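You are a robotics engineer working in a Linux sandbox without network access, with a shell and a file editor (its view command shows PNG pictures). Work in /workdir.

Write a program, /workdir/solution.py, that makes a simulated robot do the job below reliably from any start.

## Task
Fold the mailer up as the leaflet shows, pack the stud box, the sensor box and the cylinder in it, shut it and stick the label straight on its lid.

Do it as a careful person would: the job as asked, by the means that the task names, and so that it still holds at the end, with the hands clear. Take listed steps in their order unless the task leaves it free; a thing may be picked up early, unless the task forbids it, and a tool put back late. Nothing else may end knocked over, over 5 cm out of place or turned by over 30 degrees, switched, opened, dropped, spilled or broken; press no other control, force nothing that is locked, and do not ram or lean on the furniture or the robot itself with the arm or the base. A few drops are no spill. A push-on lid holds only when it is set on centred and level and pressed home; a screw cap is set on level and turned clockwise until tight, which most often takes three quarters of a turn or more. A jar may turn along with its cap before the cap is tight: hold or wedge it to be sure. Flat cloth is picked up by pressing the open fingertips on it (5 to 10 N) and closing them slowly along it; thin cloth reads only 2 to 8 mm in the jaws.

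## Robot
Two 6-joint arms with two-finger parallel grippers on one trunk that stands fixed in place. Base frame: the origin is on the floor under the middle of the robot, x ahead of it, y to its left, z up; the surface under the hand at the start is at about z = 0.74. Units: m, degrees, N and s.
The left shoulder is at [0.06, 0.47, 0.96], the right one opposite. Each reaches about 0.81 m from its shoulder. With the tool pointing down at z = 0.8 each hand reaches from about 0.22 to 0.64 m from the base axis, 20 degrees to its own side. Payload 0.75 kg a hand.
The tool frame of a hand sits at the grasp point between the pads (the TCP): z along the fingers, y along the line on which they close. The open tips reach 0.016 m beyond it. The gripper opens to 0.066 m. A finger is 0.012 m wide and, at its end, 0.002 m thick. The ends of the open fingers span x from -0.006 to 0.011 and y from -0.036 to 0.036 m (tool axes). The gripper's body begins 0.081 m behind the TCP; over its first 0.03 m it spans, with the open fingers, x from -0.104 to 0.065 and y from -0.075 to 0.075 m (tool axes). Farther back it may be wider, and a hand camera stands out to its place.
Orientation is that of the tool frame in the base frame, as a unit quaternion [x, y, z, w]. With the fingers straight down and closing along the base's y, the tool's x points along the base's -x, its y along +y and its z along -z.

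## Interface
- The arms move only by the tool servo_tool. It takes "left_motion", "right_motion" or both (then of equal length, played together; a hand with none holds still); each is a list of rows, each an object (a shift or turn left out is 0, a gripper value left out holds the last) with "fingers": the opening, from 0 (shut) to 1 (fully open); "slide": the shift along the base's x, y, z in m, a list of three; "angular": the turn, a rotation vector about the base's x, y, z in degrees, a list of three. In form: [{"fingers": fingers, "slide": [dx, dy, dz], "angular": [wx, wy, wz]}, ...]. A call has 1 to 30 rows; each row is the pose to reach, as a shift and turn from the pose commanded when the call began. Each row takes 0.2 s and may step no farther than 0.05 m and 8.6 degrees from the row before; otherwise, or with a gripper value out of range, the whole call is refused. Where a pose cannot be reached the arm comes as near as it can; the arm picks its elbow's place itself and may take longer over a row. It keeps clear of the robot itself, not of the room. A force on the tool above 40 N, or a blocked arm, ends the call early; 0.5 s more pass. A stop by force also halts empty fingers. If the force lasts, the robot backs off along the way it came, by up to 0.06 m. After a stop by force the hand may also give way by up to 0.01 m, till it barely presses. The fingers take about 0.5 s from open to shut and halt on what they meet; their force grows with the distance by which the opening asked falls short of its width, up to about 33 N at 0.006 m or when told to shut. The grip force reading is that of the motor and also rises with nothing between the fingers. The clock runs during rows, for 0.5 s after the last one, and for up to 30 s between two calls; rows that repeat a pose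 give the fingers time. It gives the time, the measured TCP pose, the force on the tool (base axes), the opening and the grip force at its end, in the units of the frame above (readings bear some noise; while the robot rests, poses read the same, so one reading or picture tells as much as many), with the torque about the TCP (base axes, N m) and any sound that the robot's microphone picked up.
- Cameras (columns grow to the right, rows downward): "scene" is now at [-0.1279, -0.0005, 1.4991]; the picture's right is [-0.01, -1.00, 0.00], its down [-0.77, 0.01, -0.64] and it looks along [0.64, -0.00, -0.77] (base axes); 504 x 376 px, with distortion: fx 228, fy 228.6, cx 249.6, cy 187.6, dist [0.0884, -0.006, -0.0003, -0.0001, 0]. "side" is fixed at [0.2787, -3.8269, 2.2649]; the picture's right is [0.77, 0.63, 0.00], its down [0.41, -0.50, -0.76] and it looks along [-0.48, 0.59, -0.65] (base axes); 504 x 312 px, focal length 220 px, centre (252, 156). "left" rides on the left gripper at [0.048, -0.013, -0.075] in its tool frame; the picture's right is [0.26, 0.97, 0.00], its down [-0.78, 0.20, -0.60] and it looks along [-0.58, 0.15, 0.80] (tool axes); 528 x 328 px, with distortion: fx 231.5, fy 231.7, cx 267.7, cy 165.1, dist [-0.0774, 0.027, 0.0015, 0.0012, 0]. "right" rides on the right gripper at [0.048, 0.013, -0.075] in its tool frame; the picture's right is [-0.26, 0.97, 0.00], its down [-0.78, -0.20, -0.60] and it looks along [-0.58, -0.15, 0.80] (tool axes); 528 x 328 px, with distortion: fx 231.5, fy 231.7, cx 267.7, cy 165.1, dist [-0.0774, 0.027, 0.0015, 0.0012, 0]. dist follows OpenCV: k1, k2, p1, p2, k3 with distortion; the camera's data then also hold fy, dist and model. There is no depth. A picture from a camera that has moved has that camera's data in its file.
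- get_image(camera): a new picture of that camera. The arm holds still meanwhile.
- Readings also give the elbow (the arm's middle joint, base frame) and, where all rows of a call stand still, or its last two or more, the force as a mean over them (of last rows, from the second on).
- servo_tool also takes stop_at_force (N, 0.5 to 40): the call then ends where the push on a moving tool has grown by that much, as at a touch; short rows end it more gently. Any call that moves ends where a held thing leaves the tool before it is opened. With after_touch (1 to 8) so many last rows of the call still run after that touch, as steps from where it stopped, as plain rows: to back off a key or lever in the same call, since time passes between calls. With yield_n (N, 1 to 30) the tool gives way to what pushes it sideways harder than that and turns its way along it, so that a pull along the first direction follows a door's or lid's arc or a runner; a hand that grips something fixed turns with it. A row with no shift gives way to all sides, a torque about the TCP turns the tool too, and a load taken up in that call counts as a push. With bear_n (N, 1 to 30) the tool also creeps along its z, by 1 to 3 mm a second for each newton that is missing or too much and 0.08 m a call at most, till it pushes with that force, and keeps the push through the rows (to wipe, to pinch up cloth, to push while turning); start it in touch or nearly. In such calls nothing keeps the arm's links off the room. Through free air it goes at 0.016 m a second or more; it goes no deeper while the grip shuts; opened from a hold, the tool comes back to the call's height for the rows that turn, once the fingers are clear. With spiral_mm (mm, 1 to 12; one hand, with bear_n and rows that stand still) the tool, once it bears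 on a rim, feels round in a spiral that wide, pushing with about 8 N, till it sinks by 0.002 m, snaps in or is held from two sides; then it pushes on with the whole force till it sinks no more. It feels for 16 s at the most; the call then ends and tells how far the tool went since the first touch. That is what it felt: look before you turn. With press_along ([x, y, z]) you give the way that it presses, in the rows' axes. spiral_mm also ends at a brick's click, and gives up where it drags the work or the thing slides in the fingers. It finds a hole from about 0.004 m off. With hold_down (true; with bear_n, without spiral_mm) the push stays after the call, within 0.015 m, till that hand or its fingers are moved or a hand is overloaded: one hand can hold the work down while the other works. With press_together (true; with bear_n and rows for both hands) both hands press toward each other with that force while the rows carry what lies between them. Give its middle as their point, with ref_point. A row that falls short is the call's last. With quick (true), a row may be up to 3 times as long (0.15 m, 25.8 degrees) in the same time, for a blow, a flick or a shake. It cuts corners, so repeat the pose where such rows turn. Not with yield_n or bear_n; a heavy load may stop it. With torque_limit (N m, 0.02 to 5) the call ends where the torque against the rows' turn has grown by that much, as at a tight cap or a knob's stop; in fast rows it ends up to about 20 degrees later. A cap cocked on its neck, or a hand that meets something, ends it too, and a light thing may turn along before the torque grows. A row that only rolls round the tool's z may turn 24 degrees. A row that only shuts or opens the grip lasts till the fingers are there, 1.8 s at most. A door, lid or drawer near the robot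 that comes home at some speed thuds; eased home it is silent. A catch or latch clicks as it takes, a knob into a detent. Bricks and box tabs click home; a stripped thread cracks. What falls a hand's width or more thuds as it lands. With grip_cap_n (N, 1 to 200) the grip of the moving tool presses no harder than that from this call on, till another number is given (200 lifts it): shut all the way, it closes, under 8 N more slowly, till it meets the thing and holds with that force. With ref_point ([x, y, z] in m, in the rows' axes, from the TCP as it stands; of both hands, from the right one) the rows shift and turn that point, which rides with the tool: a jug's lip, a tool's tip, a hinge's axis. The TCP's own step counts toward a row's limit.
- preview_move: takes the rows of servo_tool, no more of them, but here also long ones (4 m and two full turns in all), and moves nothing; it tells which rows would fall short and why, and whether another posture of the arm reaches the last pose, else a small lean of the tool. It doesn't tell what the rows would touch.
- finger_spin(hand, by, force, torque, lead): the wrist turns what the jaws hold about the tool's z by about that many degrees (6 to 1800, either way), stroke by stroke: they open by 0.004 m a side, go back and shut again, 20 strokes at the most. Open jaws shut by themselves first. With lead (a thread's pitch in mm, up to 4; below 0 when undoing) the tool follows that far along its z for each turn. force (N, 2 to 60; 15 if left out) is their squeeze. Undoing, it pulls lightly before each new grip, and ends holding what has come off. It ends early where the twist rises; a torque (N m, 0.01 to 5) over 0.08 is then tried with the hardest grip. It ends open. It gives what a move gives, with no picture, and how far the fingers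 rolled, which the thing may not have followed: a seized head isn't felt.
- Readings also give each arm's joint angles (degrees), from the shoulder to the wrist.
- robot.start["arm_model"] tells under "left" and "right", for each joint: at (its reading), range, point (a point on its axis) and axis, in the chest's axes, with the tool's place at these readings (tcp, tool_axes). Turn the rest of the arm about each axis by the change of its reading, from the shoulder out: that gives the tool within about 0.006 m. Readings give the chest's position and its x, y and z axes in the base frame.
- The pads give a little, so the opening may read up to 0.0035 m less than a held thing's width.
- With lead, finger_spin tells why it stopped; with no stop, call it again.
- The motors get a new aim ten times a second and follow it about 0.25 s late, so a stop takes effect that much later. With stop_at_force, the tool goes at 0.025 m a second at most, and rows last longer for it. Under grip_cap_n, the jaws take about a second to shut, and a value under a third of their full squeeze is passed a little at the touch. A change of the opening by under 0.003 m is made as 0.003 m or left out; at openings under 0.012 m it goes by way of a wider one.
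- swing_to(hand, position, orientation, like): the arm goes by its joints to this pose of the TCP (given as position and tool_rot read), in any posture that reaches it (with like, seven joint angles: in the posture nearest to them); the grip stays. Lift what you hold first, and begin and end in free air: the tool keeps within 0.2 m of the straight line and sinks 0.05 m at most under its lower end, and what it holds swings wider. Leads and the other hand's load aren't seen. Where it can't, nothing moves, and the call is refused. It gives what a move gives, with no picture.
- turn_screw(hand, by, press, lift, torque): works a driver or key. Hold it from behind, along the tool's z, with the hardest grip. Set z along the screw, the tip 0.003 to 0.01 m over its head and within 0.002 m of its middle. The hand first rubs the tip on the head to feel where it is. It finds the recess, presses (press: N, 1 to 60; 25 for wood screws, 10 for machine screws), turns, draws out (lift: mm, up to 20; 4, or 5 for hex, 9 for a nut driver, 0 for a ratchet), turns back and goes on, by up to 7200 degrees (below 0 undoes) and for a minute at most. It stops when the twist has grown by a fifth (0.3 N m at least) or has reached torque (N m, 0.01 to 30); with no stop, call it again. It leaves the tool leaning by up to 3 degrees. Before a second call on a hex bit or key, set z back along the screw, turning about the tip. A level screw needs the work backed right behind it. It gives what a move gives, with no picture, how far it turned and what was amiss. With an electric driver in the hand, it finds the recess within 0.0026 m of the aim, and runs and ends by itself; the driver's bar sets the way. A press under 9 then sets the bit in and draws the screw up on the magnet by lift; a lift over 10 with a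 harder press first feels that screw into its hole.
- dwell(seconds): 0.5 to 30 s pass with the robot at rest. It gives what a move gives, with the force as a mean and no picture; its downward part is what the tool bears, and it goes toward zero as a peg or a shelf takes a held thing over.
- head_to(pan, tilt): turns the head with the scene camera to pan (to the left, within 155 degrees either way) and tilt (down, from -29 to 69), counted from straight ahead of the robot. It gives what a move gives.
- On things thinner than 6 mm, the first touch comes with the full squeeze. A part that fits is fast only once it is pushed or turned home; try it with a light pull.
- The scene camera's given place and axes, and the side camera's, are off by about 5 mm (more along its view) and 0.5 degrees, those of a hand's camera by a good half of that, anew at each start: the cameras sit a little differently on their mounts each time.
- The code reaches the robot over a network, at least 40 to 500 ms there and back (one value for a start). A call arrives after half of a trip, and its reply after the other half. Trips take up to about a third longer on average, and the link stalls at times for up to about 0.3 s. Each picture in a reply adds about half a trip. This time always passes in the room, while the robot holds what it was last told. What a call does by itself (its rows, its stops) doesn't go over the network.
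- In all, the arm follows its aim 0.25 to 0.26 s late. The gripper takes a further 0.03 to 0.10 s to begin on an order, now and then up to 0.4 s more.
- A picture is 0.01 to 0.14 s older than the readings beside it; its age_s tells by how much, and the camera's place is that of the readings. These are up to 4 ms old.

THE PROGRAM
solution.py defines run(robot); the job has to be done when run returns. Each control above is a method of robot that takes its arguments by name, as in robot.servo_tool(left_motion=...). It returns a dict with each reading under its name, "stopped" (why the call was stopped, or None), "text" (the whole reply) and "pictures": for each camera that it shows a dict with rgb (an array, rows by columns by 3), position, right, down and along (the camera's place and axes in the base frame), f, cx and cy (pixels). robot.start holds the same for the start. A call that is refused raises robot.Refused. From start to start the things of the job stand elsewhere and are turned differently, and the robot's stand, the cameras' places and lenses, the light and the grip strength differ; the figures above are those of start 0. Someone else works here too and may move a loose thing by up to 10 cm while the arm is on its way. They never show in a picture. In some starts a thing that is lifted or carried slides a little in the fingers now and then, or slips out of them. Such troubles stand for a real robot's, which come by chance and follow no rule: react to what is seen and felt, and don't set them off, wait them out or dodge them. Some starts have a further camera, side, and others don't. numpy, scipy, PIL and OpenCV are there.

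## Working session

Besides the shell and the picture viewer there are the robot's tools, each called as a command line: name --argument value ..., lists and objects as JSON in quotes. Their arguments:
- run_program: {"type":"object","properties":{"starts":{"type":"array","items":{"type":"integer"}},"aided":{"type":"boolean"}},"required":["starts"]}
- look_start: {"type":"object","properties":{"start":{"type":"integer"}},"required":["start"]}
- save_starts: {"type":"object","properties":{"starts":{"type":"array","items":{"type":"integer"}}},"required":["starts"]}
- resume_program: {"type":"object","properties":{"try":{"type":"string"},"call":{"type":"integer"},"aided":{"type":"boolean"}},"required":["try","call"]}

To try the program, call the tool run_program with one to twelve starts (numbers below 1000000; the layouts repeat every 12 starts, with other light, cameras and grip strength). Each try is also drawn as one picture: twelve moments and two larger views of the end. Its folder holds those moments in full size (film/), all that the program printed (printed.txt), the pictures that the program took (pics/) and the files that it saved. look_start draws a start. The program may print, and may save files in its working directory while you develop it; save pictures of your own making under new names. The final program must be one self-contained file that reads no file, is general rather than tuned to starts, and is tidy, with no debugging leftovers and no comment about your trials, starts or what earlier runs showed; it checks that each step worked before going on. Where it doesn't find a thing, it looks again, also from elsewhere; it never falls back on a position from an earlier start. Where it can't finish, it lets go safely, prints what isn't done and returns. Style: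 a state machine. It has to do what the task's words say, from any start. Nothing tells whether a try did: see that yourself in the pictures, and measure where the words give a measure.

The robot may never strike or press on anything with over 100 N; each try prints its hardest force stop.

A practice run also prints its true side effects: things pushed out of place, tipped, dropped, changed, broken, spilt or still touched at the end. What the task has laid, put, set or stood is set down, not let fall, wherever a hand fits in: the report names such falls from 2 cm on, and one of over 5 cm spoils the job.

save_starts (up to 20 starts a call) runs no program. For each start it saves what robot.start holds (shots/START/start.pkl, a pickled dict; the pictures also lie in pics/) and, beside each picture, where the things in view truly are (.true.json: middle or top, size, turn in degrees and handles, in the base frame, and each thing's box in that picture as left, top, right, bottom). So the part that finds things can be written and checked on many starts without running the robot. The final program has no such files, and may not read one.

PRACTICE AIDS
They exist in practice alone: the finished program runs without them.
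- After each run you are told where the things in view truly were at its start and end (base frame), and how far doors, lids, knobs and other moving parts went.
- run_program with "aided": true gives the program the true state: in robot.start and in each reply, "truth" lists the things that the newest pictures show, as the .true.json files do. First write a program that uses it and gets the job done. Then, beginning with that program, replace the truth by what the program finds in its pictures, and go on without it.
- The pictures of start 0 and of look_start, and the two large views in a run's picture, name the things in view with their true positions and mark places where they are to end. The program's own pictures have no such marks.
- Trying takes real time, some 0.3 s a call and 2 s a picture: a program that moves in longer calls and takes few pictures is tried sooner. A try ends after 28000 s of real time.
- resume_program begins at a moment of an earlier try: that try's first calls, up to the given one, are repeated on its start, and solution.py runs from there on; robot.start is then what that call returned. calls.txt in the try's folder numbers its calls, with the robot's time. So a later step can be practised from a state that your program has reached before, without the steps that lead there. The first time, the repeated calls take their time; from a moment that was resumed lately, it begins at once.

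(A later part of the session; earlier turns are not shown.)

```bash
cd /workdir; cat src/50_hand.py src/60_fold.py
```

```text
# ---------------------------------------------------------------- hands at a thing

NO_LOAD = np.zeros(3)
OUTWARD = np.array([0.0, 1.0])
MIRROR = {side: np.diag([1.0, SIGN[side], 1.0]) for side in SIDES}


def pad(axes, toward, opening):
    """The tip of the pad, in the tool frame, of the finger that lies toward a direction."""
    return TIP + [0, np.sign(axes[:, 1] @ np.r_[toward, 0][:3]) * opening * MM / 2, 0]


class Hand:
    """One hand, or both alike, moved in the frame of a thing: in mm, mirrored so that Y points to the hand's side."""

    def __init__(self, hands, bench, thing, *sides):
        self.hands, self.bench, self.thing, self.sides = hands, bench, thing, sides
        self.side, self.arm = sides[0], hands[sides[0]]

    def at(self, thing):
        return Hand(self.hands, self.bench, thing, *self.sides)

    def pose(self, point, axes, at=TIP, side=None):
        m = MIRROR[side or self.side]
        return self.thing.place.pose(m @ point, m @ axes @ m, m @ at)

    def where(self, at=TIP):
        m = MIRROR[self.side]
        return m @ self.thing.place.local(self.arm.tip(m @ at))

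    def axes(self):
        m = MIRROR[self.side]
        return m @ self.thing.place.R.T @ self.arm.pose(self.arm.goal)[1] @ m

    def opening(self):
        return min(self.hands[side].width for side in self.sides) / MM

    def play(self, plans, openings=None, load=None, **options):
        fingers = None if openings is None else dict.fromkeys(plans, np.asarray(openings) * MM)
        loads = None if load is None else {s: np.asarray(load, float) @ MIRROR[s] @ self.thing.place.R.T for s in plans}
        self.hands.play(plans, fingers, loads, **options)

    def stay(self, rows, **options):
        self.play({side: [self.hands[side].goal] * rows for side in self.sides}, **options)

    def trace(self, steps, at, speed):
        return self.hands.trace({s: [self.pose(step[0], step[1], at, s) for step in steps] for s in self.sides}, speed * MM)

    def go(self, *steps, at=TIP, opening=None, speed=120, **options):
        """Moves the tool's point `at` through (point, tool axes) steps, bearing a load or loads in turn."""
        self.play(self.trace(steps, at, speed)[0], opening, **options)

    def sweep(self, *steps, speed=60, **options):
        """Moves through (point, tool axes, opening) steps, with the fingers keeping pace."""
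        plans, counts = self.trace(steps, TIP, speed)
        openings = np.interp(np.arange(1, sum(counts) + 1), np.cumsum([0] + counts), [self.opening()] + [s[2] for s in steps])
        self.play(plans, openings, **options)

    def shift(self, *shifts, opening=None, speed=120, **options):
        """Moves through shifts from where the hand is meant to be, without turning."""
        paths = {}
        for side in self.sides:
            p, R = self.hands[side].pose(self.hands[side].goal)
            paths[side] = [(p + self.thing.place.R @ MIRROR[side] @ shift * MM, R) for shift in shifts]
        self.play(self.hands.trace(paths, speed * MM)[0], opening, **options)

    def back_off(self, distance, **options):
        self.shift(-distance * self.axes()[:, 2], **options)

    def travel(self, point, axes, opening=None, at=TIP, **options):
        """Goes through free air, round whatever is in the way."""
        for side in self.sides:
            self.travel_to(side, self.pose(point, axes, at, side), opening, **options)

    def travel_to(self, side, pose, opening=None, **options):
        arm = self.hands[side]
        goal = arm.reach(*pose)
        if goal is None:
            raise Trouble('the %s hand cannot reach %s' % (side, np.round(pose[0], 3)))
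        router = Router(self.hands, side, self.bench.blocks(), max(arm.width, (opening or 0) * MM))
        self.play({side: router.route(arm.goal, goal)}, opening, **options)

    def grip(self, opening, cap=200, rows=0):
        """Sets the opening: at once, or little by little over so many rows."""
        self.stay(max(rows, 3), openings=np.linspace(self.opening(), opening, rows + 1)[1:] if rows else opening, grip_cap_n=cap)

    def settle(self):
        self.hands.settle(self.sides)

    def press(self, load):
        """From a pose that just touches: bears on the work with a force, without sliding."""
        self.stay(3, load=load)

    def relax(self):
        """Takes the load off where the hand is."""
        self.play({side: [self.hands[side].q.copy()] for side in self.sides}, load=NO_LOAD)

    def pin(self, x, y, axes, opening, load=(0, 0, -10)):
        """Pins the card to the bench with the fingertips."""
        self.go(([x, y, 30], axes), ([x, y, 12], axes), opening=opening)
        self.settle()
        self.go(([x, y, CARD + 1], axes), speed=30)
        self.press(load)

    def let_go(self, *shifts):
        self.relax()
        self.shift([0, 0, 8], *shifts)

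    def lift_edge(self, edge, outward, axes, opening, steps, loads):
        """Slides a fingertip along the bench against an edge of the card, and carries that edge through the steps.

        The pull of the bench is eased off slowly, so that the finger is hard against the edge before it rises."""
        edge, out, at = np.r_[edge, 0], np.r_[outward, 0], pad(axes, outward, opening)
        self.travel(edge + 6 * out + [0, 0, 50], axes, opening, at)
        self.go((edge + 6 * out + [0, 0, 9], axes), at=at)
        self.settle()
        self.go((edge + 6 * out, axes), at=at, speed=20, load=[NO_LOAD, [0, 0, -3]])
        self.go((edge - out, axes), at=at, speed=12, load=[*loads[0][:2], -3])
        self.go(steps[0], at=at, load=loads[0], stride=1.2 * MM)
        found = out * np.clip((self.where(at) - steps[0][0]) @ out, -4, 4)
        self.go(*[(point + found, axes) for point, axes in steps[1:]], at=at, speed=50, load=loads[1:])


# ---------------------------------------------------------------- folding the end walls

AHEAD = np.array([1.0, 0.0])
BACK_FOOT = np.array([56.5, 86, CARD / 2])        # points on the creases of the flat blank
LID_HINGE = np.array([119.5, 100, CARD / 2])
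FRONT_FOOT = np.array([-56.5, -52, CARD / 2])


def strut(outward, angles, push, lift):
    """The loads with which a fingertip carries a caught edge round its crease."""
    return np.array([polar(NO_LOAD, outward, -push, a) + polar(NO_LOAD, outward, lift, a + 90) for a in angles])


def lift_lid(hand):
    """Catches the flat lid at its corner and bends it up, so that it stays clear of the bench."""
    edge, outward, axes = np.array([218.5, 101]), unit([163, 58]), rot('z', 30) @ attitude(-90, 9, 12)
    at, angles = pad(axes, outward, 38), range(4, 77, 4)
    hand.lift_edge(edge, outward, axes, 38, [(polar(LID_HINGE, AHEAD, 97, a), rot('y', -0.2 * a) @ axes) for a in angles],
                   strut(AHEAD, angles, 8, 2) - [0, 2.5, 0])
    hand.go(*[(polar(LID_HINGE + [0, y, 0], AHEAD, r, a), rot('y', -15) @ axes) for r, a, y in ((99, 68, 1), (135, 68, 7))],
            at=at, load=[NO_LOAD] * 5)


def lid_axes(angle, steep=65, tilt=0):
    """Tool axes for a finger on either face of the lid, which stands at an angle to the bench."""
    return rot('y', -angle) @ rot('z', -steep) @ rot('x', tilt) @ pointing([0, -1, 0], [-1, 0, 0])


def at_lid(back, lid, x=204, y=86, lift=0, twist=0, **slant):
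    return on_panel('lid', {'back': back, 'lid': lid}, x, y, lift), lid_axes(back + lid - twist, **slant)


def pinch_lid(hand, lid):
    """Slips one finger under the lifted lid's corner and takes that corner by its faces."""
    hand.travel(*at_lid(0, lid, 235, 165, 70, steep=35, tilt=30), 66)
    hand.go(at_lid(0, lid, 230, 150, 10, steep=35, tilt=30), at_lid(0, lid, 205, 105, 10, steep=35, tilt=30),
            at_lid(8, 52, 205, 100, 25, steep=45, tilt=15), at_lid(15, 62, 203, 86, 15))
    hand.grip(0, rows=5)


def raise_back_wall(hand):
    """Pulls the pinched lid taut and tips it back, so that the wall under it swings up and over."""
    hand.go(*[(polar(BACK_FOOT, AHEAD, radius, angle), lid_axes(slope)) for angle, radius, slope in
              ((62, 148, 72), (66, 155, 55), (70, 155, 45), (74, 151, 40), (82, 140, 42))], speed=80)
    hand.go(at_lid(110, -60, twist=10), at_lid(128, -68, twist=5), at_lid(138, -72), speed=80)


def crease_back_wall(hand):
    """Bends the wall as far as its ears allow, so that it stays nearly upright."""
    hand.go(at_lid(138, -72), speed=80)
    hand.go(at_lid(150, -84), speed=80, load=[0, 0, -10])
    hand.hands.dwell(10)
    hand.go(at_lid(138, -78), speed=80, load=NO_LOAD)
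    hand.go(at_lid(120, -68), at_lid(102, -54), at_lid(88, -44), speed=80)
    hand.grip(45)
    hand.go(at_lid(88, -44, 210, 170))


def lift_front_wall(hand):
    """Catches the rim of the flat front wall and bends it up, so that it stays clear of the bench."""
    axes, angles = attitude(-92, -10, 4), range(4, 85, 4)
    at = pad(axes, -AHEAD, 42)
    hand.lift_edge([-119.5, -52], -AHEAD, axes, 42, [(polar(FRONT_FOOT, -AHEAD, 61, a), axes) for a in angles],
                   strut(-AHEAD, angles, 11, 3))
    hand.go(*[(polar(FRONT_FOOT, -AHEAD, r, a), axes) for r, a in ((61, 70), (62, 52), (74, 38), (90, 50))], at=at, load=[NO_LOAD] * 5)


def push_front_wall(hand, *steps, push=0.0):
    """Moves a fingertip round the front wall's crease, through (radius, angle) steps."""
    def touch(radius, angle):
        axes = attitude(*[np.interp(angle, [20, 100], ends) for ends in ((-90, -70), (-11, -32), (12, 15))])
        opening = np.interp(angle, [40, 110], [62, 18])
        return polar(FRONT_FOOT - [0, 20, 0], -AHEAD, radius, angle) + axes @ (TIP - pad(axes, -AHEAD, opening)) / MM, axes, opening

    hand.sweep(*[touch(*step) for step in steps], speed=80, load=strut(-AHEAD, [a for _, a in steps], 0, push))


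# ---------------------------------------------------------------- folding the side walls

SIDE_FOOT = np.array([0, 98.2, CARD / 2])
SIDE_RIDGE = np.array([0, 168.1, CARD / 2])


def on_inner_wall(outer, rolled, depth):
    """A point on the far face of the left inner wall, `depth` from its crease; `rolled` is both upper creases' sum."""
    top = min(0.7 * rolled, 90)
    return on_panel('left inner', {'left outer': outer, 'left top': top, 'left inner': rolled - top}, 0, 168.1 + depth, -2)


def fold_ear(hand, end, wall, wall_pushed):
    """Bends an ear far inward with the shut fingers, so that it stays in."""
    s, name = (1 if end == 'back' else -1), 'left %s ear' % end

    def touch(angle):
        folds = {end: np.interp(angle, [-20, 50, 120], [wall, *wall_pushed]), name: angle}
        return (on_panel(name, folds, s * 90, 135, -5),
                attitude(-90, np.interp(angle, [60, 150], [0, -8 * s]), np.interp(angle, [0, 60], [30 + 5 * s, 35])))

    point, axes = touch(-42)
    hand.travel(point + [0, 35, 30], axes, 0)
    hand.go((point + [0, 22, 0], axes), (point, axes))
    hand.go(*[touch(a) for a in (-20, 0, 20, 40, 60, 75, 90, 105, 120, 130, 140, 152)], speed=80)
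    hand.hands.dwell(3)
    point, axes = touch(65)
    hand.go(*[touch(a) for a in (130, 110, 90, 70)], (point + [0, 40, 25], axes), (point + [0, 45, 50], axes))


def astride(lean=0):
    """Tool axes for a finger on either side of a side wall, with the wrist leaning outward and away from the lid."""
    return rot('y', -12) @ attitude(0, 0, lean)


def upright_end_wall(hand, end, wall, ear):
    """Takes an end wall by its folded ear and presses that ear down on the floor, which stands the wall upright."""
    s, name = (1 if end == 'back' else -1), 'left %s ear' % end

    def at_ear(wall, ear, rise=0):
        axes = rot('y', s * (90 - wall) - 13 * (1 + s)) @ DOWN
        return on_panel(name, {end: wall, name: ear}, s * 88, 128) - rise * axes[:, 2], axes

    hand.travel(*at_ear(wall, ear, 50), 36)
    hand.settle()
    hand.go(at_ear(wall, ear))
    hand.sweep((*at_ear(wall, 90), 0), speed=5)
    hand.grip(0)
    if hand.opening() < 1:
        raise Trouble('the %s ear could not be gripped' % end)
    hand.go(at_ear((wall + 91) / 2, 90), at_ear(91, 90), speed=20, load=[NO_LOAD, [0, 0, -10]])


def lift_inner_wall(hand):
    """Catches the rim of a flat inner wall and bends it up, so that it stays clear of the bench."""
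    axes, centre, angles = attitude(0, 0, 11), SIDE_RIDGE - [0, 1.5, 0], range(4, 89, 4)
    at = pad(axes, OUTWARD, 42)
    hand.lift_edge([0, 230], OUTWARD, axes, 42, [(polar(centre, OUTWARD, 60.5, a), axes) for a in angles],
                   strut(OUTWARD, angles, 8, 2))
    hand.go(*[(polar(centre, OUTWARD, r, a), axes) for r, a in ((61, 78), (62, 65), (66, 50), (85, 48))], at=at, load=[NO_LOAD] * 5)


def pinch_inner_wall(hand, angle):
    """Takes the lifted inner wall by its faces."""
    axes, point = astride(25), polar(SIDE_RIDGE, OUTWARD, 35, angle + 6)
    opening = 2 * (polar(SIDE_RIDGE, OUTWARD, 62, angle) - point) @ axes[:, 1] + 18
    hand.travel(point - 55 * axes[:, 2], axes, opening)
    hand.settle()
    hand.go((point, axes))
    hand.sweep((polar(SIDE_RIDGE, OUTWARD, 35, 65), axes, 0), speed=15)


def crease_side_wall(hand):
    """Stands the side up by the pinched inner wall, then clamps the top strip and bends the crease under it."""
    hand.go(*[(polar(polar(SIDE_FOOT, OUTWARD, 69, a), OUTWARD, 35, 65 + a / 3.6), astride(25 - a / 3.6))
              for a in range(10, 91, 10)], speed=70)
    hand.grip(0, cap=4)
    hand.go(([0, 98, 63], astride()), speed=40, load=[[0, 0, -6]] * 6)
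    hand.grip(0)
    hand.go(*[(polar(SIDE_FOOT, OUTWARD, 63, a), astride(lean)) for a, lean in
              ((75, -3), (60, -6), (45, -9), (30, -12), (12, -15), (30, -12), (45, -9), (60, -6), (75, -3), (88, 0),
               (70, 5), (50, 10))], speed=70, load=[NO_LOAD] * 12)
    hand.grip(44)
    hand.back_off(85)


def roll_side_wall(hand):
    """One finger pushes the inner wall up and over while the other backs the outer wall."""
    def touch(outer, rolled, depth, lean, opening=None):
        axes, inner = astride(lean), on_inner_wall(outer, rolled, depth)
        opening = (100.2 - inner[1]) / axes[1, 1] if opening is None else opening
        return inner + axes[:, 1] * opening / 2, axes, opening

    point, axes, _ = touch(45, 50, 24, 30, 20)
    hand.travel(point + [0, 45, 60], axes, 20)
    hand.go((point + [0, 40, 0], axes))
    hand.sweep(*[touch(*step) for step in ((45, 50, 24, 30, 20), (60, 54, 24, 30, 30), (75, 58, 24, 30, 45), (88, 64, 24, 30, 50),
                                           (90, 76, 26, 30, 46), (90, 90, 29, 28), (90, 105, 32, 22), (90, 120, 34, 14),
                                           (90, 135, 37, 7), (90, 148, 42, 0))])


def squeeze_side_wall(hand):
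    """Squeezes the double wall low down, which brings its tabs over their slots."""
    hand.sweep(([0, 83, 17], astride(), 36), speed=30)
    hand.sweep(([0, 95, 17], astride(), 0), speed=12)


def wipe_side_wall(hand):
    """Strokes the lightly held double wall downward, which draws its tabs into their slots."""
    hand.grip(30)
    hand.go(([0, 95, 28], astride()))
    hand.settle()
    hand.grip(0, cap=6, rows=6)
    hand.go(([0, 95, 8], astride()), speed=20, load=[0, 0, -10])
    hand.relax()


def seat_side_wall(hand):
    """Presses on the top of the double wall, with the fingertips across it."""
    axes = attitude(-90, 0, -2)
    hand.grip(30)
    hand.go(([0, 95, 85], astride()))
    hand.go(([0, 93, 80], axes), opening=20)
    hand.settle()
    hand.go(([0, 93, 66], axes), speed=30)
    hand.press([0, 0, -15])
    hand.let_go([0, 0, 40])


def hold_side_wall(hand):
    """Takes a finished side wall by its faces."""
    hand.travel([0, 95, 100], astride(), 34)
    hand.go(([0, 95, 36], astride()))
    hand.settle()
    hand.grip(0, rows=5)
```

```bash
cd /workdir; cat src/65_pack.py src/70_shut.py src/75_label.py; cat dev/harness.py
```

```text
# ---------------------------------------------------------------- the things to pack

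BERTHS = {'stud box': (-4, 0), 'sensor box': (52, -13), 'cylinder': (-56, 13)}     # Y in the mailer, and the hand's lean


def outline(name, place):
    """Points round the rim of an item, on the bench."""
    length, width, _ = ITEMS[name]
    return place.world([[x * length / 2, y * width / 2, 0] for x in (-1, -0.5, 0, 0.5, 1) for y in (-1, 0, 1)])


def distance_to_blank(name, place, mailer):
    return min(-cv2.pointPolygonTest(BLANK, (float(x), float(y)), True) for x, y, _ in mailer.local(outline(name, place)))


def distance_to_items(bench, name, place):
    others = {n: b for n, b in bench.blocks().items() if n in ITEMS and n != name}
    points = outline(name, place) + [0, 0, 8 * MM]
    return gaps(points, np.zeros(len(points)), others).min() / MM if others else np.inf


def choose_item_grasp(hand, name):
    """The room (m) of the best way to take an item by its long sides; the point along it, and the tool axes."""
    place, blocks = hand.thing.place, hand.bench.blocks(without=[name, 'bench'])
    best = (-np.inf, None, None)
    for yaw, lean, roll, x in itertools.product((0, 180), (0, -12, 12), (0, -11, 11), (0, -12, 12)):
        axes = attitude(yaw, lean, roll)
        postures = [hand.arm.reach(*hand.pose([x, 0, z], axes)) for z in (7, 80)]
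        if all(q is not None and -120 < np.degrees(q[5]) < 160 for q in postures):
            room = gaps(*hand.arm.spheres(postures, (ITEMS[name][1] + 15) * MM), blocks)[:, 1:].min()
            handiness = abs(wrap(place.angle + yaw)) / 90 + abs(lean) / 4 + abs(roll) + abs(x) / 3
            best = max(best, (min(room, 12 * MM) - handiness * 0.5 * MM, x, axes), key=lambda b: b[0])
    if best[1] is None:
        raise Trouble('the %s is out of reach' % name)
    return best


def cargo_spheres(name, x):
    length, width, _ = ITEMS[name]
    return np.array([(TIP[0] / MM - x + f * length / 2, y * (width / 2 - 8), 14, 12)
                     for f in (-0.85, -0.3, 0.3, 0.85) for y in (-1, 1)]) * MM


# ---------------------------------------------------------------- shutting the lid

def on_lid(lid, point, axes):
    """A point and tool axes that are given on the flat blank, as they are with the lid at an angle."""
    R, t = panel_frames({'back': 90, 'lid': lid})['lid']
    return R @ point + t, R @ axes


def beside(lean, tilt, yaw=0):
    """Tool axes on the flat blank: the wrist leans outward, then swings toward the flap."""
    return rot('x', -lean) @ attitude(yaw, tilt)


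WING_CREASE = np.array([185, 87, CARD / 2])
FLAP_CREASE = np.array([229.5, 55, CARD / 2])


def flap_pose(lid, flap, out=0):
    axes = rot('y', -flap) @ beside(90, 12 - flap / 12, 180)
    return on_lid(lid, polar(FLAP_CREASE, [1, 0], 40, flap) - out * axes[:, 2], axes)


def wedge(lid, flap, depth, out=0):
    """Fingers astride the edge between lid and flap, from the side; they hold the flap at the given angle."""
    axes, half = rot('y', 90 - flap / 2) @ beside(90, np.interp(lid, [-45, 20], [6, 22]), 180), np.radians(90 - flap / 2)
    point = polar([229.5, 62, CARD / 2], [1, 0], depth, 90 + flap / 2) - out * axes[:, 2]
    return (*on_lid(lid, point, axes), min(2 * (depth + 5) * np.tan(half) + CARD / np.cos(half), 66))


def fold_flap(hand, lid):
    """Takes the tuck flap from the side and bends it far over."""
    hand.travel(*flap_pose(lid, 0, 100), 60)
    hand.go(flap_pose(lid, 0))
    hand.grip(0, rows=5)
    if hand.opening() > 1:
        hand.go(*[flap_pose(lid, flap) for flap in (25, 50, 75, 100, 120, 138, 110, 75)])
    hand.grip(30)
    hand.back_off(100)


def bend_wings(hand, lid):
    """Takes flat wings by their faces and bends them till they stay half up."""
    def wing(angle, radius=20, lean=None):
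        return on_lid(lid, polar(WING_CREASE, OUTWARD, radius, angle), beside(90 - angle if lean is None else lean, 12))

    hand.travel(*wing(20, 130, 65), 60)
    hand.go(wing(10, 70, 65), wing(20, 22, 65), speed=100)
    hand.grip(0, rows=5)
    hand.go(*[wing(angle) for angle in (40, 60, 82, 60, 45)], speed=100)
    hand.grip(40)
    hand.go(wing(45, 100), speed=100)


def squeeze_wings(hand, lid):
    """Squeezes half-raised wings flat onto the lid; they spring back to upright."""
    def side(y, height):
        return on_lid(lid, [180, y, height], beside(88, 20))

    def over(angle):
        _, y, height = polar(WING_CREASE, OUTWARD, 38, angle)
        height = max(height + 1, 4)
        return (*side(y, (height - 3) / 2), height + 3)

    hand.travel(*side(175, 15), 32)
    hand.go(side(140, 10), speed=100)
    hand.sweep(*[over(angle) for angle in (45, 60, 90, 110, 130, 145, 160)], (*side(48, 3), 0))
    hand.hands.dwell(1)
    hand.sweep(over(150), over(120), over(90), (*side(135, 20), 45), (*side(185, 20), 45), speed=100)


def swing_lid(hand, lid):
    """Brings the lid over with the flap held in, till the flap's rim is behind the front wall."""
    hand.travel(*wedge(lid - 2, 72, 12, 100)[:2], 66)
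    hand.go(wedge(lid - 2, 72, 12)[:2])
    hand.sweep(*[wedge(*step) for step in ((lid, 75, 14), (-35, 85, 16), (-20, 95, 17), (0, 108, 17), (20, 116, 17),
                                           (35, 116, 17), (50, 116, 17), (60, 116, 17), (71, 112, 17))], speed=100)


def on_lid_top(lid):
    return on_lid(lid, [205, 25, -1], DOWN)[0], attitude(-90, 0, 25)


# ---------------------------------------------------------------- the label

LID_TOP = 66.0                                # height of the shut lid in mm
LABEL_GOAL = (0, -20)                         # where the leaflet shows the label's middle on the shut mailer
LABEL_GRIP = np.array([-28, 37, 0.0])         # where the fingertips take it, on the part that overhangs the feeder


class LabelGrasp:
    """A way to take the label from the hand's own side, with one finger over it and one under it."""

    def __init__(self, side, heading, pitch, flip):
        self.side, self.heading, self.pitch, self.flip = side, heading, pitch, flip
        self.point = LABEL_GRIP.copy()

    def step(self, height, pitch=None, back=0):
        """Point and tool axes in the label's frame."""
        along = rot('z', -self.heading) @ rot('y', self.pitch if pitch is None else pitch) @ [1, 0, 0]
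        return self.point + [0, 0, height] - back * along, pointing(along, self.flip * np.cross(along, [0, 0, 1]))

    def taking(self):
        return [self.step(75, back=42), self.step(75), self.step(135)]

    def laying(self):
        return [self.step(LID_TOP + height, pitch, back) for height, pitch, back in
                ((80, 10, 0), (45, 8, -4), (32, 8, -4), (22, 10, -2), (13, 14, 0), (5, 24, 0), (16, 24, 27), (55, 24, 75))]


def label_goal(mailer):
    return Place(*mailer.world([*LABEL_GOAL, 0])[:2], mailer.angle)


def choose_label_grasp(hands, bench):
    """The roomiest way to take the label that also lets it be laid on the lid."""
    blocks = bench.blocks(without=['label', 'deck', 'left base', 'right base', 'lid', 'flap'])
    goal, options = Thing(label_goal(bench.mailer.place)), []
    for grasp in [LabelGrasp(*g) for g in itertools.product(SIDES, range(40, 116, 5), (22, 30, 38), (1, -1))]:
        hand = Hand(hands, bench, bench.label, grasp.side)
        poses = [hand.pose(*s) for s in grasp.taking()]
        poses += [(p - [5 * MM, 0, 0], R) for p, R in poses[::-1]] + [hand.at(goal).pose(*s) for s in grasp.laying()[::2]]
        postures = list(itertools.takewhile(lambda q: q is not None, (hand.arm.reach(*pose) for pose in poses)))
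        if len(postures) == len(poses) and all(q[4] > np.radians(12) and max(abs(q[[3, 5]])) < np.radians(160) for q in postures):
            taking = gaps(*hand.arm.spheres(postures[:3], 24 * MM), blocks).min() / MM
            laying = gaps(*hand.arm.spheres(postures[6:], 0), blocks)[:, 10:].min() / MM
            if taking > 4 and laying > -2:
                options.append((min(taking, 9) + min(laying, 4) - abs(grasp.heading - 75) / 20 - grasp.pitch / 3
                                - 3 * (grasp.side == 'left') + grasp.flip / 2, grasp, postures[:6]))
    for _, grasp, postures in sorted(options, key=lambda option: -option[0]):
        if hands.allows(grasp.side, postures):
            return grasp
    raise Trouble('there is no way to take the label')


# ================= development harness
import pickle, os, time, traceback
np.set_printoptions(precision=1, suppress=True, linewidth=200)
TRUE={'back wall':'back','front wall':'front','lid':'lid','tuck flap':'flap','outer wall':'outer','wall top':'top','inner wall':'inner','lid wing':'wing'}
def short(n): return ''.join(w[0] for w in n.split()).capitalize() if ' ' in n else n[:2]
LOG=[None]
def log(*a):
    if LOG[0] is None: LOG[0]=open('log.txt','w')
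    print(*a,file=LOG[0],flush=True)
class Spy:
    def __init__(s,robot,n=0): s.r=robot; s.start=robot.start; s.Refused=robot.Refused; s.n=n; s.truth={}; s.fresh={}; s.note(robot.start); s.t=0
    def note(s,r):
        if 'truth' in r:
            s.fresh={t['name']:dict(t,n=s.n) for t in r['truth']}; s.truth.update(s.fresh)
        s.t=r.get('time_s',getattr(s,'t',0))
    def __getattr__(s,k):
        f=getattr(s.r,k)
        def g(**kw):
            s.n+=1; r=f(**kw); s.note(r)
            if 'text' in r:
                for l in r['text'].split('\n'):
                    if not l.startswith(('left_','right_','chest','head','time','taken','truth')) and 'allow a turn' not in l and 'would fall short' not in l: log('   [%d] %s'%(s.n,l[:170]))
            return r
        return g
OFF=[0,0]
def tplace(t,turn=0): return Place(t['centre'][0]+OFF[0],t['centre'][1]+OFF[1],wrap(t['yaw']+turn))
def tc(t): return np.array(t['centre'])+[*OFF,0]
def tfolds(truth):
    o={}
    for n,t in truth.items():
        if 'now' in t and n.startswith('mailer '):
            n=n[7:]; p=''
            if n.startswith(('left','right')): p,n=n.split(' ',1); p+=' '
            o[p+TRUE.get(n,n)]=t['now']
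    return o
LAST={}
def tell(job,tag=''):
    H=job.hands; spy=H.robot; place=job.mailer.place; s=''
    if place is None: return log(spy.n,tag)
    m=spy.fresh.get('mailer')
    if m: s='m(%.0f,%.0f,%.0f,a%.0f,t%.0f)'%(*place.local(tc(m)),wrap(m['yaw']+90-place.angle),m['tilt'])
    f=tfolds(spy.truth); ch={k:v for k,v in f.items() if abs(v-LAST.get(k,0))>=2}; LAST.update(ch)
    log('%d %s'%(spy.n,tag),s,' '.join('%s=%.0f'%(short(k),v) for k,v in sorted(ch.items())),'|',
          ' '.join('%s(%.0f,%.0f,%.0f)e(%.0f,%.0f,%.0f)f(%.0f,%.0f,%.0f)w%.0f'%(h[0],*place.local(H[h].tip()),*(H[h].miss()@place.R*1000),*(H[h].force@place.R),H[h].width*1000) for h in MOVED))
MOVED=[]
def dump(job,tag,views,extra=None):
    b=job.bench; spy=job.hands.robot
    P=lambda p:p and (p.x,p.y,p.angle)
    pickle.dump(dict(tag=tag,n=spy.n,views=views,truth=dict(spy.truth),mailer=P(b.mailer.place),folds=dict(b.folds),label=P(b.label.place),
        items={k:P(v.place) for k,v in b.items.items()},arms={h:(a.q,a.cal,a.width,a.load) for h,a in job.hands.arms.items()},extra=extra),open('see_%04d.pkl'%spy.n,'wb'))
def raw(job,camera):
    p=job.hands.robot.get_image(camera=camera)['pictures'][camera]
    return (camera,{k:(np.asarray(v,np.uint8) if k=='rgb' else v) for k,v in p.items()},list(job.hands.robot.fresh))
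class TrueEyes:
    """stands in for Eyes: takes the same pictures, but answers from the truth"""
    job=None
    def __init__(s,hands,bench): s.hands,s.bench=hands,bench; s.S=[]
    def things(s):
        t=s.hands.robot.truth
        for n in ITEMS:
            if n in t and n not in s.job.packed: s.bench.items[n].place=s.near(tplace(t[n]),s.bench.items[n].place)
    def near(s,p,old):
        a=old.angle if old else 0; return Place(p.x,p.y,a+wrap(p.angle-a,180))
    def see_bench(s):
        v=raw(s.job,'scene'); dump(s.job,'bench',[v]); t=s.hands.robot.truth
        s.bench.mailer.place=find_blank(View(v[1])); s.things(); s.bench.feeder=s.bench.label.place=tplace(t['label'],90)
    def sight(s,side):
        v=raw(s.job,side); dump(s.job,'sight',[v]); s.S.append((View(v[1],s.hands[side]),0))
    def calibrate(s):
        p=s.bench.mailer.place; out=calibrate(s.hands.arms,s.S,[p],[p]); s.S=[]; s.bench.mailer.place=out[0][0]; s.things()
        t=tplace(s.hands.robot.truth['mailer'],90); log('cal',p,out,t); OFF[:]=out[0][0].x-t.x,out[0][0].y-t.y; s.things()
    def see_all(s):
        s.see_mailer([]); s.things()
    def see_mailer(s,parts):
        V=[raw(s.job,c) for c in ('left','right','scene')]; dump(s.job,'mailer',V,parts); tell(s.job,'SEE '+','.join(map(short,parts)))
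        t=s.hands.robot.truth; s.bench.mailer.place=tplace(t['mailer'],90); seen={k for k,v in t.items() if v.get('n',0)>=s.hands.robot.n-5}
        s.bench.folds.update(tfolds({k:v for k,v in t.items() if k in seen}))
        miss=[p for p in parts if p not in tfolds({k:v for k,v in t.items() if k in seen})]
        if miss: log('    not in truth:',miss)
    def see_item(s,name,side):
        V=[raw(s.job,side)]; dump(s.job,'item',V,name); s.things(); log('   item',name,s.bench.items[name].place,name in V[0][2])
    def see_held_item(s,name):
        V=[raw(s.job,'left')]; dump(s.job,'helditem',V,name)
    def see_packed(s,name):
        V=[raw(s.job,'left')]; dump(s.job,'packed',V,name); t=s.hands.robot.truth[name]
        log('   packed',name,s.bench.mailer.place.local(tc(t)),wrap(t['yaw']-s.bench.mailer.place.angle,180),t['tilt'],name in V[0][2])
    def see_label(s,side=None):
        V=[raw(s.job,c) for c in ([side] if side else [])+['scene']]; dump(s.job,'label',V,side)
        s.bench.feeder=s.bench.label.place=tplace(s.hands.robot.truth['label'],90); log('   label',s.bench.label.place)
    def see_held_label(s,grasp):
        V=[raw(s.job,c) for c in (grasp.side,'scene')]; dump(s.job,'held',V,vars(grasp)); t=s.hands.robot.truth['label']
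        log('   held',vars(grasp),s.bench.label.place.local(tc(t)),t['yaw']+90-s.bench.label.place.angle,t['tilt'])
def freeze(o):
    if isinstance(o,(Place,Thing,Arm,Bench,LabelGrasp)): return ('@',type(o).__name__,freeze(vars(o)))
    if isinstance(o,dict): return {k:freeze(v) for k,v in o.items()}
    if isinstance(o,list): return [freeze(v) for v in o]
    return o
def thaw(o):
    if isinstance(o,tuple) and len(o)==3 and isinstance(o[0],str) and o[0]=='@':
        x=object.__new__(globals()[o[1]]); vars(x).update(thaw(o[2])); return x
    if isinstance(o,dict): return {k:thaw(v) for k,v in o.items()}
    if isinstance(o,list): return [thaw(v) for v in o]
    return o
def save(job,state):
    keep={k:v for k,v in vars(job).items() if k not in('hands','bench','eyes','mailer','folds','left','right','both')}
    eyes={k:v for k,v in vars(job.eyes).items() if k not in('hands','bench','S','sightings')}
    pickle.dump(freeze(dict(state=state,n=job.hands.robot.n,arms=job.hands.arms,bench=job.bench,keep=keep,eyes=eyes,clicks=job.hands.clicks,off=OFF,truth=job.hands.robot.truth,sig=sig(job.hands.reply))),open('ck_%04d.pkl'%job.hands.robot.n,'wb'))
def sig(r): return tuple(r['left_position'])+tuple(r['right_position'])
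def make(robot,eyes):
    """a job, from the checkpoint that matches the moment if there is one"""
    import glob
    global Eyes
    if eyes: Eyes=eyes
    job=Job(Spy(robot)); state='survey'; TrueEyes.job=job
    if robot.start.get('time_s',1)>0.5 and RESUME:
        fs=['/workdir/runs/%s/ck_%04d.pkl'%r for r in RESUME]
        for f in [min(fs,key=lambda f:np.abs(np.subtract(pickle.load(open(f,'rb'))['sig'],sig(robot.start))).sum())]:
            log('resumed',f); d=thaw(pickle.load(open(f,'rb'))); state=d['state']; job.hands.robot.n=d['n']; job.hands.clicks=d['clicks']; OFF[:]=d.get('off',[0,0]); job.troubles={}
            job.hands.robot.truth={**d['truth'],**job.hands.robot.truth}
            for h in SIDES: vars(job.hands[h]).update(vars(d['arms'][h]))
            b=d['bench']; job.mailer.place=b.mailer.place; job.folds.update(b.folds)
            vars(job.bench).update({k:v for k,v in vars(b).items() if k not in('mailer','folds')}); vars(job).update(d['keep']); vars(job.eyes).update(d['eyes'])
    play=Hands.play
    def played(self,plans,*a,**k):
        MOVED[:]=list(plans); who=[f.name for f in traceback.extract_stack()[:-1] if f.name not in('play','played','stay','<lambda>','go','move','shift')][-2:]
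        w=''
        if job.mailer.place:
            B=job.bench.blocks(['bench','label',*PANELS])
            for h,plan in plans.items():
                g=gaps(*self[h].spheres(plan,self[h].width),B).min((0,1))
                w+=''.join(' !%s:%s %.0f'%(h[0],n,x*1000) for n,x in zip(B,g) if x<-.004 and not (n in ITEMS and ('item' in ''.join(who) or 'room' in ''.join(who) or 'pack' in ''.join(who))))
        try: play(self,plans,*a,**k)
        finally:
            if self.stops: MOVED[:]=SIDES
            if w or 'settle' not in who: tell(job,'.'.join(who)+w)
    Hands.play=played
    return job,state
RESUME=None
def drive(job,state,stop='done',retry=('make room','pack'),begin=None):
    state=begin or state; path=[]; t0=time.time()
    try:
        while state not in('done',stop):
            save(job,state); log('=== %s call %d t=%.0f'%(state,job.hands.robot.n,job.hands.robot.t)); path.append('%s@%d'%(state,job.hands.robot.n))
            if len(path)>40: raise Trouble('loop')
            state=job.step(state) if retry and (retry is True or state in retry) else getattr(job,state.replace(' ','_'))()
        save(job,state); path.append('%s@%d'%(state,job.hands.robot.n))
    except Exception as e:
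        log(traceback.format_exc()); path.append('FAIL@%d %r'%(job.hands.robot.n,e))
        for c in ('scene','left','right'): job.hands.robot.get_image(camera=c)
    print(' '.join(path[-4:]),'t=%.0f real=%.0f'%(job.hands.robot.t,time.time()-t0))
```

```bash
cd /workdir; cat src/90_job.py; cat build.sh dev/r.sh dev/lg.sh dev/a1.py
```

```text
# ---------------------------------------------------------------- the job

WATCH = ([0, 225, 150], attitude(-90, 0, 15))     # from where a hand's camera sees the whole mailer


class Job:
    """The state machine. Each state does one step, checks it, and gives the next state."""

    def __init__(self, robot):
        self.hands, self.bench = Hands(robot), Bench()
        self.eyes = Eyes(self.hands, self.bench)
        self.mailer, self.folds = self.bench.mailer, self.bench.folds
        self.left, self.right, self.both = (Hand(self.hands, self.bench, self.mailer, *sides)
                                            for sides in (['left'], ['right'], SIDES))
        self.packed, self.troubles = [], {}

    def look(self, hand=None, **expected):
        """Looks at the mailer, from the side if a hand is given. `expected` names the folds that have just changed."""
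        parts = {name.replace('_', ' '): angle for name, angle in expected.items()}
        self.folds.update(parts)
        if hand:
            hand.travel(*WATCH)
        self.eyes.see_mailer(list(parts))

    def station(self, x, y):
        """A place for the mailer, moved left if the flat blank would meet the feeder there."""
        corners = self.bench.feeder.world([[x, y, 0] for x in (-38, FEEDER[0][1]) for y in FEEDER[1]])
        return Place(x, max(y, corners[:, 1].max() + 0.195 + y), 0)

    def drag(self, goal):
        """Slides the mailer to another place, with a fingertip on each flat side wall."""
        start = self.mailer.place
        way = np.array([goal.x - start.x, goal.y - start.y, 1.25 * (goal.angle - start.angle)])
        places = [start.shifted(*way * f) for f in np.linspace(0, 1, 7)]

        def pose(side, place, height):
            point = place.world([0, SIGN[side] * 130, height])
            R = attitude(-90 * SIGN[side], np.clip((0.30 - point[0]) * 250, 0, 22), 20 * SIGN[side])
            return point - R @ TIP, R

        def move(legs, speed, loads=None):
            self.hands.play(self.hands.trace({s: [pose(s, *leg) for leg in legs] for s in SIDES}, speed)[0], loads=loads)

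        for side in SIDES:
            self.both.travel_to(side, pose(side, start, 50), 0)
        move([(start, 12)], 0.1)
        self.both.settle()
        move([(start, CARD + 1)], 0.03)
        self.both.press([0, 1.5, -8])
        loads = {s: [self.hands[s].load + 3.5 * unit(pose(s, goal, 0)[0] - pose(s, start, 0)[0])] * 8 for s in SIDES}
        move([(place, CARD + 1) for place in places], 0.06, loads)
        self.both.let_go([0, 0, 50])
        self.mailer.place = goal

    def take_item(self, name):
        """Grips an item on the bench. Gives the hand in the item's frame, and the point and tool axes of the grip."""
        thing, width = self.bench.items[name], ITEMS[name][1]
        hand = self.left.at(thing)
        for _ in range(4):
            _, x, axes = choose_item_grasp(hand, name)
            hand.travel([x, 0, 75], axes, 66)
            before = thing.place
            self.eyes.see_item(name, hand.side)
            if np.linalg.norm(thing.place.origin - before.origin) > 20 * MM or abs(thing.place.angle - before.angle) > 15:
                continue
            hand.go(([x, 0, 30], axes), opening=width + 15)
            hand.settle()
            hand.go(([x, 0, 6.5], axes), speed=50)
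            hand.grip(0, cap=15, rows=5)
            if abs(hand.opening() + 1 - width) < 5:
                hand.arm.cargo = cargo_spheres(name, x * axes[0, 0])
                return hand, x, axes
            hand.grip(66)
            hand.shift([0, 0, 70])
        raise Trouble('the %s could not be gripped' % name)

    def release_item(self, hand, name, gap):
        hand.grip(ITEMS[name][1] + gap)
        hand.arm.cargo = np.zeros((0, 4))
        hand.back_off(85)

    # ------------------------------------------------------------ states

    def survey(self):
        for side in SIDES:
            self.both.travel_to(side, rest_pose(side), 66)
        self.eyes.see_bench()
        for side in SIDES:
            for pose in survey_poses(side, self.mailer.place):
                self.both.travel_to(side, pose)
                self.eyes.sight(side)
            self.both.travel_to(side, rest_pose(side))
        self.eyes.calibrate()
        return 'make room'

    def make_room(self):
        """Sets aside the items that lie where the mailer is to be folded."""
        stations = [self.station(x, 0.06) for x in (0.315, 0.405)]

        def room(name, place):
            return min(distance_to_blank(name, place, station) for station in stations)

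        crowding = [name for name, thing in self.bench.items.items() if room(name, thing.place) < 42]
        if not crowding:
            return 'square up'
        name = max(crowding, key=lambda n: choose_item_grasp(self.left.at(self.bench.items[n]), n)[0])
        hand, x, axes = self.take_item(name)
        now = hand.thing.place
        spots = [Place(x, y, now.angle + turn) for x in np.arange(0.28, 0.59, 0.02) for y in np.arange(0.32, 0.52, 0.02)
                 for turn in (0, wrap(-now.angle, 180), wrap(90 - now.angle, 180))]
        for spot in sorted(spots, key=lambda s: np.linalg.norm(s.origin - now.origin) + abs(s.angle - now.angle) * MM):
            there = hand.at(Thing(spot))
            q = hand.arm.reach(*there.pose([x, 0, 7], axes))
            if (min(room(name, spot), distance_to_blank(name, spot, self.mailer.place) + 30) > 55 and q is not None
                    and abs(q[5] - hand.arm.goal[5]) < 2 and distance_to_items(self.bench, name, spot) > 35
                    and gaps(*hand.arm.spheres(q, 66 * MM), self.bench.blocks([name, 'bench', *PANELS])).min() > 8 * MM):
                break
        else:
            raise Trouble('there is no room for the %s' % name)
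        hand.go(([x, 0, 34], axes), carrying=True)
        there.go(([x, 0, 34], axes), ([x, 0, 16], axes), carrying=True)
        there.settle()
        there.go(([x, 0, 7], axes), speed=40)
        self.release_item(there, name, 15)
        hand.thing.place = spot
        self.eyes.see_item(name, hand.side)
        return 'make room'

    def square_up(self):
        goal = self.station(0.315, 0.06)
        self.look(self.both)
        place = self.mailer.place
        if max(abs(place.x - goal.x), abs(place.y - goal.y) / 2) < 8 * MM and abs(place.angle) < 4:
            return 'back wall'
        self.drag(goal)
        return 'square up'

    def back_wall(self):
        holder = (-15, -50, attitude(-90, -12, 22), 0)
        self.right.travel([*holder[:2], 50], *holder[2:])
        self.right.pin(*holder, load=[4, -1, -20])
        self.look()
        for _ in range(4):
            if self.folds['lid'] > 17:
                break
            lift_lid(self.left)
            self.look(self.left, lid=27)
        else:
            raise Trouble('the lid could not be lifted')
        pinch_lid(self.left, self.folds['lid'])
        if self.left.opening() < 1:
            raise Trouble('the lid could not be gripped')
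        raise_back_wall(self.left)
        self.right.let_go([0, 0, 15], [-15, 160, 66])
        crease_back_wall(self.left)
        self.look(self.both, back=73, lid=-48, left_back_ear=-12, right_back_ear=-12)
        if self.folds['back'] < 60 or self.folds['lid'] > -25:
            raise Trouble('the back wall does not stand')
        return 'move up'

    def move_up(self):
        goal = self.station(0.405, 0.06)
        place = self.mailer.place
        if max(abs(place.x - goal.x), abs(place.y - goal.y) / 2) < 8 * MM and abs(place.angle) < 5:
            return 'front wall'
        self.drag(goal)
        self.look(self.both)
        return 'move up'

    def front_wall(self):
        holder = (9, 72, attitude(-66, 4, 35), 0)
        self.right.travel([*holder[:2], 50], *holder[2:])
        self.right.pin(*holder, load=[-7, 0, -26])
        self.look()
        for _ in range(4):
            if self.folds['front'] > 17:
                break
            lift_front_wall(self.left)
            self.look(front=30)
        else:
            raise Trouble('the front wall could not be lifted')
        self.right.let_go([0, 0, 12])
        self.right.pin(24, 112, attitude(-90, 0, 35), 18, load=[-2, 0, -18])
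        push_front_wall(self.left, (90, 35), (76, 12), (60, 20))
        push_front_wall(self.left, *[(55, a) for a in range(30, 135, 12)], push=2.5)
        push_front_wall(self.left, (55, 138), (55, 146), (55, 151), push=11)
        self.hands.dwell(10)
        push_front_wall(self.left, (55, 140), (55, 120), (58, 90), (62, 60), (85, 60), (110, 70))
        self.right.let_go([0, 40, 60])
        self.look(self.both, front=87, left_front_ear=-12, right_front_ear=-12)
        if self.folds['front'] < 72:
            raise Trouble('the front wall does not stand')
        return 'right ears'

    def pin_floor(self, hand):
        """Pins the floor between the standing end walls; the near finger also backs the front wall."""
        axes = attitude(90, 0, 15)
        hand.travel([-10, 33, 85], axes, 54)
        hand.pin(-10, 33, axes, 54, load=(0, -4, -20))
        self.look(front=84)

    def fold_ears(self, hand):
        for end, pushed in (('back', (7, 13)), ('front', (-3, -2))):
            name = '%s %s ear' % (hand.side, end)
            for _ in range(3):
                if self.folds[name] > 60:
                    break
                fold_ear(hand, end, self.folds[end], self.folds[end] + np.array(pushed))
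                self.look(hand, **{name: 82, end: self.folds[end]})
            else:
                raise Trouble('the %s does not stay in' % name)

    def crease_side(self, hand, holder):
        outer, top, inner = (hand.side + ' ' + part for part in ('outer', 'top', 'inner'))
        for _ in range(4):
            if self.folds[top] + self.folds[inner] > 22:
                break
            lift_inner_wall(hand)
            self.look(hand, **{top: 18, inner: 14})
        else:
            raise Trouble('the %s inner wall could not be lifted' % hand.side)
        holder.press([0, 0, -8])
        pinch_inner_wall(hand, self.folds[top] + self.folds[inner])
        if hand.opening() < 1:
            raise Trouble('the %s inner wall could not be gripped' % hand.side)
        crease_side_wall(hand)
        self.look(hand, **{outer: 45, top: 35, inner: 15})

    def lock_side(self, hand):
        clicks = self.hands.clicks
        roll_side_wall(hand)
        squeeze_side_wall(hand)
        for _ in range(4):
            wipe_side_wall(hand)
            if self.hands.clicks >= clicks + 2:
                break
        seat_side_wall(hand)
        self.look(hand, **{hand.side + ' ' + part: 90 for part in ('outer', 'top', 'inner', 'front ear', 'back ear')})
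        if self.hands.clicks < clicks + 2:
            raise Trouble('the %s wall did not lock' % hand.side)

    def right_ears(self):
        self.pin_floor(self.left)
        self.fold_ears(self.right)
        self.left.let_go([0, 0, 80])
        self.left.travel(*WATCH)
        return 'left side'

    def left_side(self):
        self.pin_floor(self.right)
        self.fold_ears(self.left)
        self.crease_side(self.left, self.right)
        return 'left lock'

    def left_lock(self):
        self.right.let_go([0, 0, 80])
        for end in ('front', 'back'):
            ear = 'right %s ear' % end
            self.look(self.right, **{end: self.folds[end], ear: self.folds[ear]})
            upright_end_wall(self.right, end, self.folds[end], self.folds[ear])
            self.look(**{end: 90, ear: 90})
            if end == 'back':
                self.lock_side(self.left)
            self.right.relax()
            self.right.grip(30)
            self.right.back_off(50)
        self.look(self.right, back=90, front=90)
        return 'right side'

    def right_side(self):
        hold_side_wall(self.left)
        if self.left.opening() < 4:
            raise Trouble('the left wall could not be gripped')
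        self.mailer.place = self.station(0.355, 0.11)
        self.left.go(([0, 95, 37], astride()), speed=60)
        self.left.go(([0, 95, 35], astride()), speed=30, load=[0, 0, -3])
        self.look(self.right)
        self.crease_side(self.right, self.left)
        return 'right lock'

    def right_lock(self):
        self.lock_side(self.right)
        self.mailer.place = Place(0.355, 0.08, 0)
        self.left.go(([0, 95, 37], astride()), speed=60)
        self.left.relax()
        self.left.grip(30)
        self.left.back_off(80)
        self.look(self.both, lid=self.folds['lid'])
        return 'pack'

    def pack(self):
        name = next((name for name in ITEMS if name not in self.packed), None)
        if name is None:
            return 'flap'
        hand, x, axes = self.take_item(name)
        hand.go(([x, 0, 38], axes), carrying=True)
        hand.thing.place = None
        (y, lean), width = BERTHS[name], ITEMS[name][1]
        held = np.sign(axes[0, 0] * DOWN[0, 0])
        axes, x = attitude(0, held * np.degrees(np.arcsin(-axes[0, 2])), lean), 4 + held * x
        self.left.go(*[(point, axes) for point in ([x - 10, 215, 40], [x - 10, 160, 42], [x - 8, 145, 95], [x, y, 95], [x, y, 30])],
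                     speed=150, carrying=True)
        self.left.settle()
        self.eyes.see_held_item(name)
        self.left.go(([x, y, 9 + width / 2 * np.sin(np.radians(abs(lean)))], axes), speed=40)
        self.release_item(self.left, name, 7)
        self.eyes.see_packed(name)
        self.packed.append(name)
        return 'pack'

    def flap(self):
        self.look(self.both, lid=self.folds['lid'])
        fold_flap(self.left, self.folds['lid'])
        self.look(self.both, flap=72, lid=self.folds['lid'])
        if self.folds['flap'] < 55:
            raise Trouble('the flap does not stay bent')
        return 'wings'

    def wings(self):
        bend_wings(self.both, self.folds['lid'])
        self.look(self.both, left_wing=42, right_wing=42, lid=self.folds['lid'])
        squeeze_wings(self.both, self.folds['lid'])
        self.look(self.both, left_wing=93, right_wing=93, lid=self.folds['lid'])
        if min(self.folds['left wing'], self.folds['right wing']) < 85:
            raise Trouble('the wings do not stay upright')
        return 'shut'

    def shut(self):
        swing_lid(self.left, self.folds['lid'])
        self.folds.update(lid=71, flap=112)
        point, axes = on_lid_top(70)
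        self.right.travel(point + [0, 35, 45], axes, 0)
        self.right.go((point, axes), speed=50)
        self.left.grip(self.left.opening() + 16)
        self.left.shift(-100 * self.left.axes()[:, 2] + [-10, 0, 15])
        self.right.go(*[on_lid_top(lid) for lid in (76, 82, 87, 91)], speed=30)
        self.right.press([0, 0, -10])
        self.right.let_go([0, 0, 60])
        self.look(self.both, lid=90, flap=90)
        if self.folds['lid'] < 86:
            raise Trouble('the lid does not stay shut')
        return 'label'

    def label(self):
        for side in SIDES:
            self.both.travel_to(side, rest_pose(side), 66)
        self.eyes.see_label()
        grasp = choose_label_grasp(self.hands, self.bench)
        hand = Hand(self.hands, self.bench, self.bench.label, grasp.side)
        helper = self.left if grasp.side == 'right' else self.right
        near, grip, lifted = grasp.taking()
        hand.travel(*near, 26)
        self.eyes.see_label(grasp.side)
        hand.go(grasp.step(75, back=30))
        hand.settle()
        hand.go(grip, speed=50)
        hand.grip(0, rows=5)
        if hand.opening() > 1.5:
            raise Trouble('the fingers have met the feeder')
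        hand.go(lifted, speed=30)
        self.eyes.see_held_label(grasp)
        self.bench.label.place = None
        hand = hand.at(Thing(label_goal(self.mailer.place)))
        above, *down, out, away = grasp.laying()
        hand.travel(*above)
        hand.go(down[0])
        hand.settle()
        hand.go(*down[1:], speed=25)
        presser, axes = helper.at(hand.thing), attitude(-90, 0, 20)
        presser.travel([0, 30, LID_TOP + 50], axes, 50)
        self.dab(presser, axes, (0, 20))
        hand.grip(6)
        hand.go(out, speed=25)
        hand.go(away)
        presser.let_go([0, 0, 15])
        hand.travel_to(hand.side, rest_pose(hand.side))
        for y in (0, 38, -20, -38):
            self.dab(presser, axes, (0, y))
            presser.let_go([0, 0, 15])
        self.look(self.both, lid=90)
        return 'finish'

    def dab(self, hand, axes, spot):
        hand.go(([*spot, LID_TOP + 14], axes))
        hand.settle()
        hand.go(([*spot, LID_TOP + 2], axes), speed=30)
        hand.press([0, 0, -5])

    def finish(self):
        for side in SIDES:
            self.both.travel_to(side, rest_pose(side))
        return 'done'

    def recover(self):
        """Lets go of whatever is held, draws both hands back and looks at everything anew."""
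        for hand in (self.left, self.right):
            hand.relax()
            hand.grip(min(hand.opening() + 25, 66))
            hand.arm.cargo = np.zeros((0, 4))
            hand.back_off(70)
        for side in SIDES:
            self.both.travel_to(side, rest_pose(side), 66)
        self.eyes.see_all()

    def step(self, state):
        try:
            return getattr(self, state.replace(' ', '_'))()
        except Trouble as trouble:
            self.troubles[state] = self.troubles.get(state, 0) + 1
            if self.troubles[state] > 3:
                raise
            print('%s: %s; trying again' % (state, trouble))
            self.recover()
            return state
#!/bin/bash
cd /workdir; cat src/*.py dev/harness.py "$1" > solution.py && python3 -c "import ast;ast.parse(open('solution.py').read())"
#!/bin/bash
# r.sh "drive args" try:call ...   builds solution.py for resuming
cd /workdir; A=$1; shift; echo -n "RESUME=[" > dev/a0.py; for r in "$@"; do echo -n "('${r%:*}',${r#*:})," >> dev/a0.py; done; echo "]" >> dev/a0.py
echo -e "def run(robot):\n    drive(*make(robot,${EYES:-TrueEyes})$A)" >> dev/a0.py; ./build.sh dev/a0.py
#!/bin/bash
# lg.sh try from-call [to-call]
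awk -v a=$2 -v b=${3:-9999} '{n=$1+0; if($1=="===")n=$(NF-1)+0; if(n>0)c=n; if(c>=a&&c<=b)print}' /workdir/runs/$1/log.txt | grep -v '^  File\|^    [a-z~^]\|^Traceback\|^ *[~^]*$' | sed 's/travel.travel_to/T/; s/(0,0,[12],a-\?0,t0)//' | cut -c1-${W:-150}
def run(robot):
    drive(*make(robot,TrueEyes))
```

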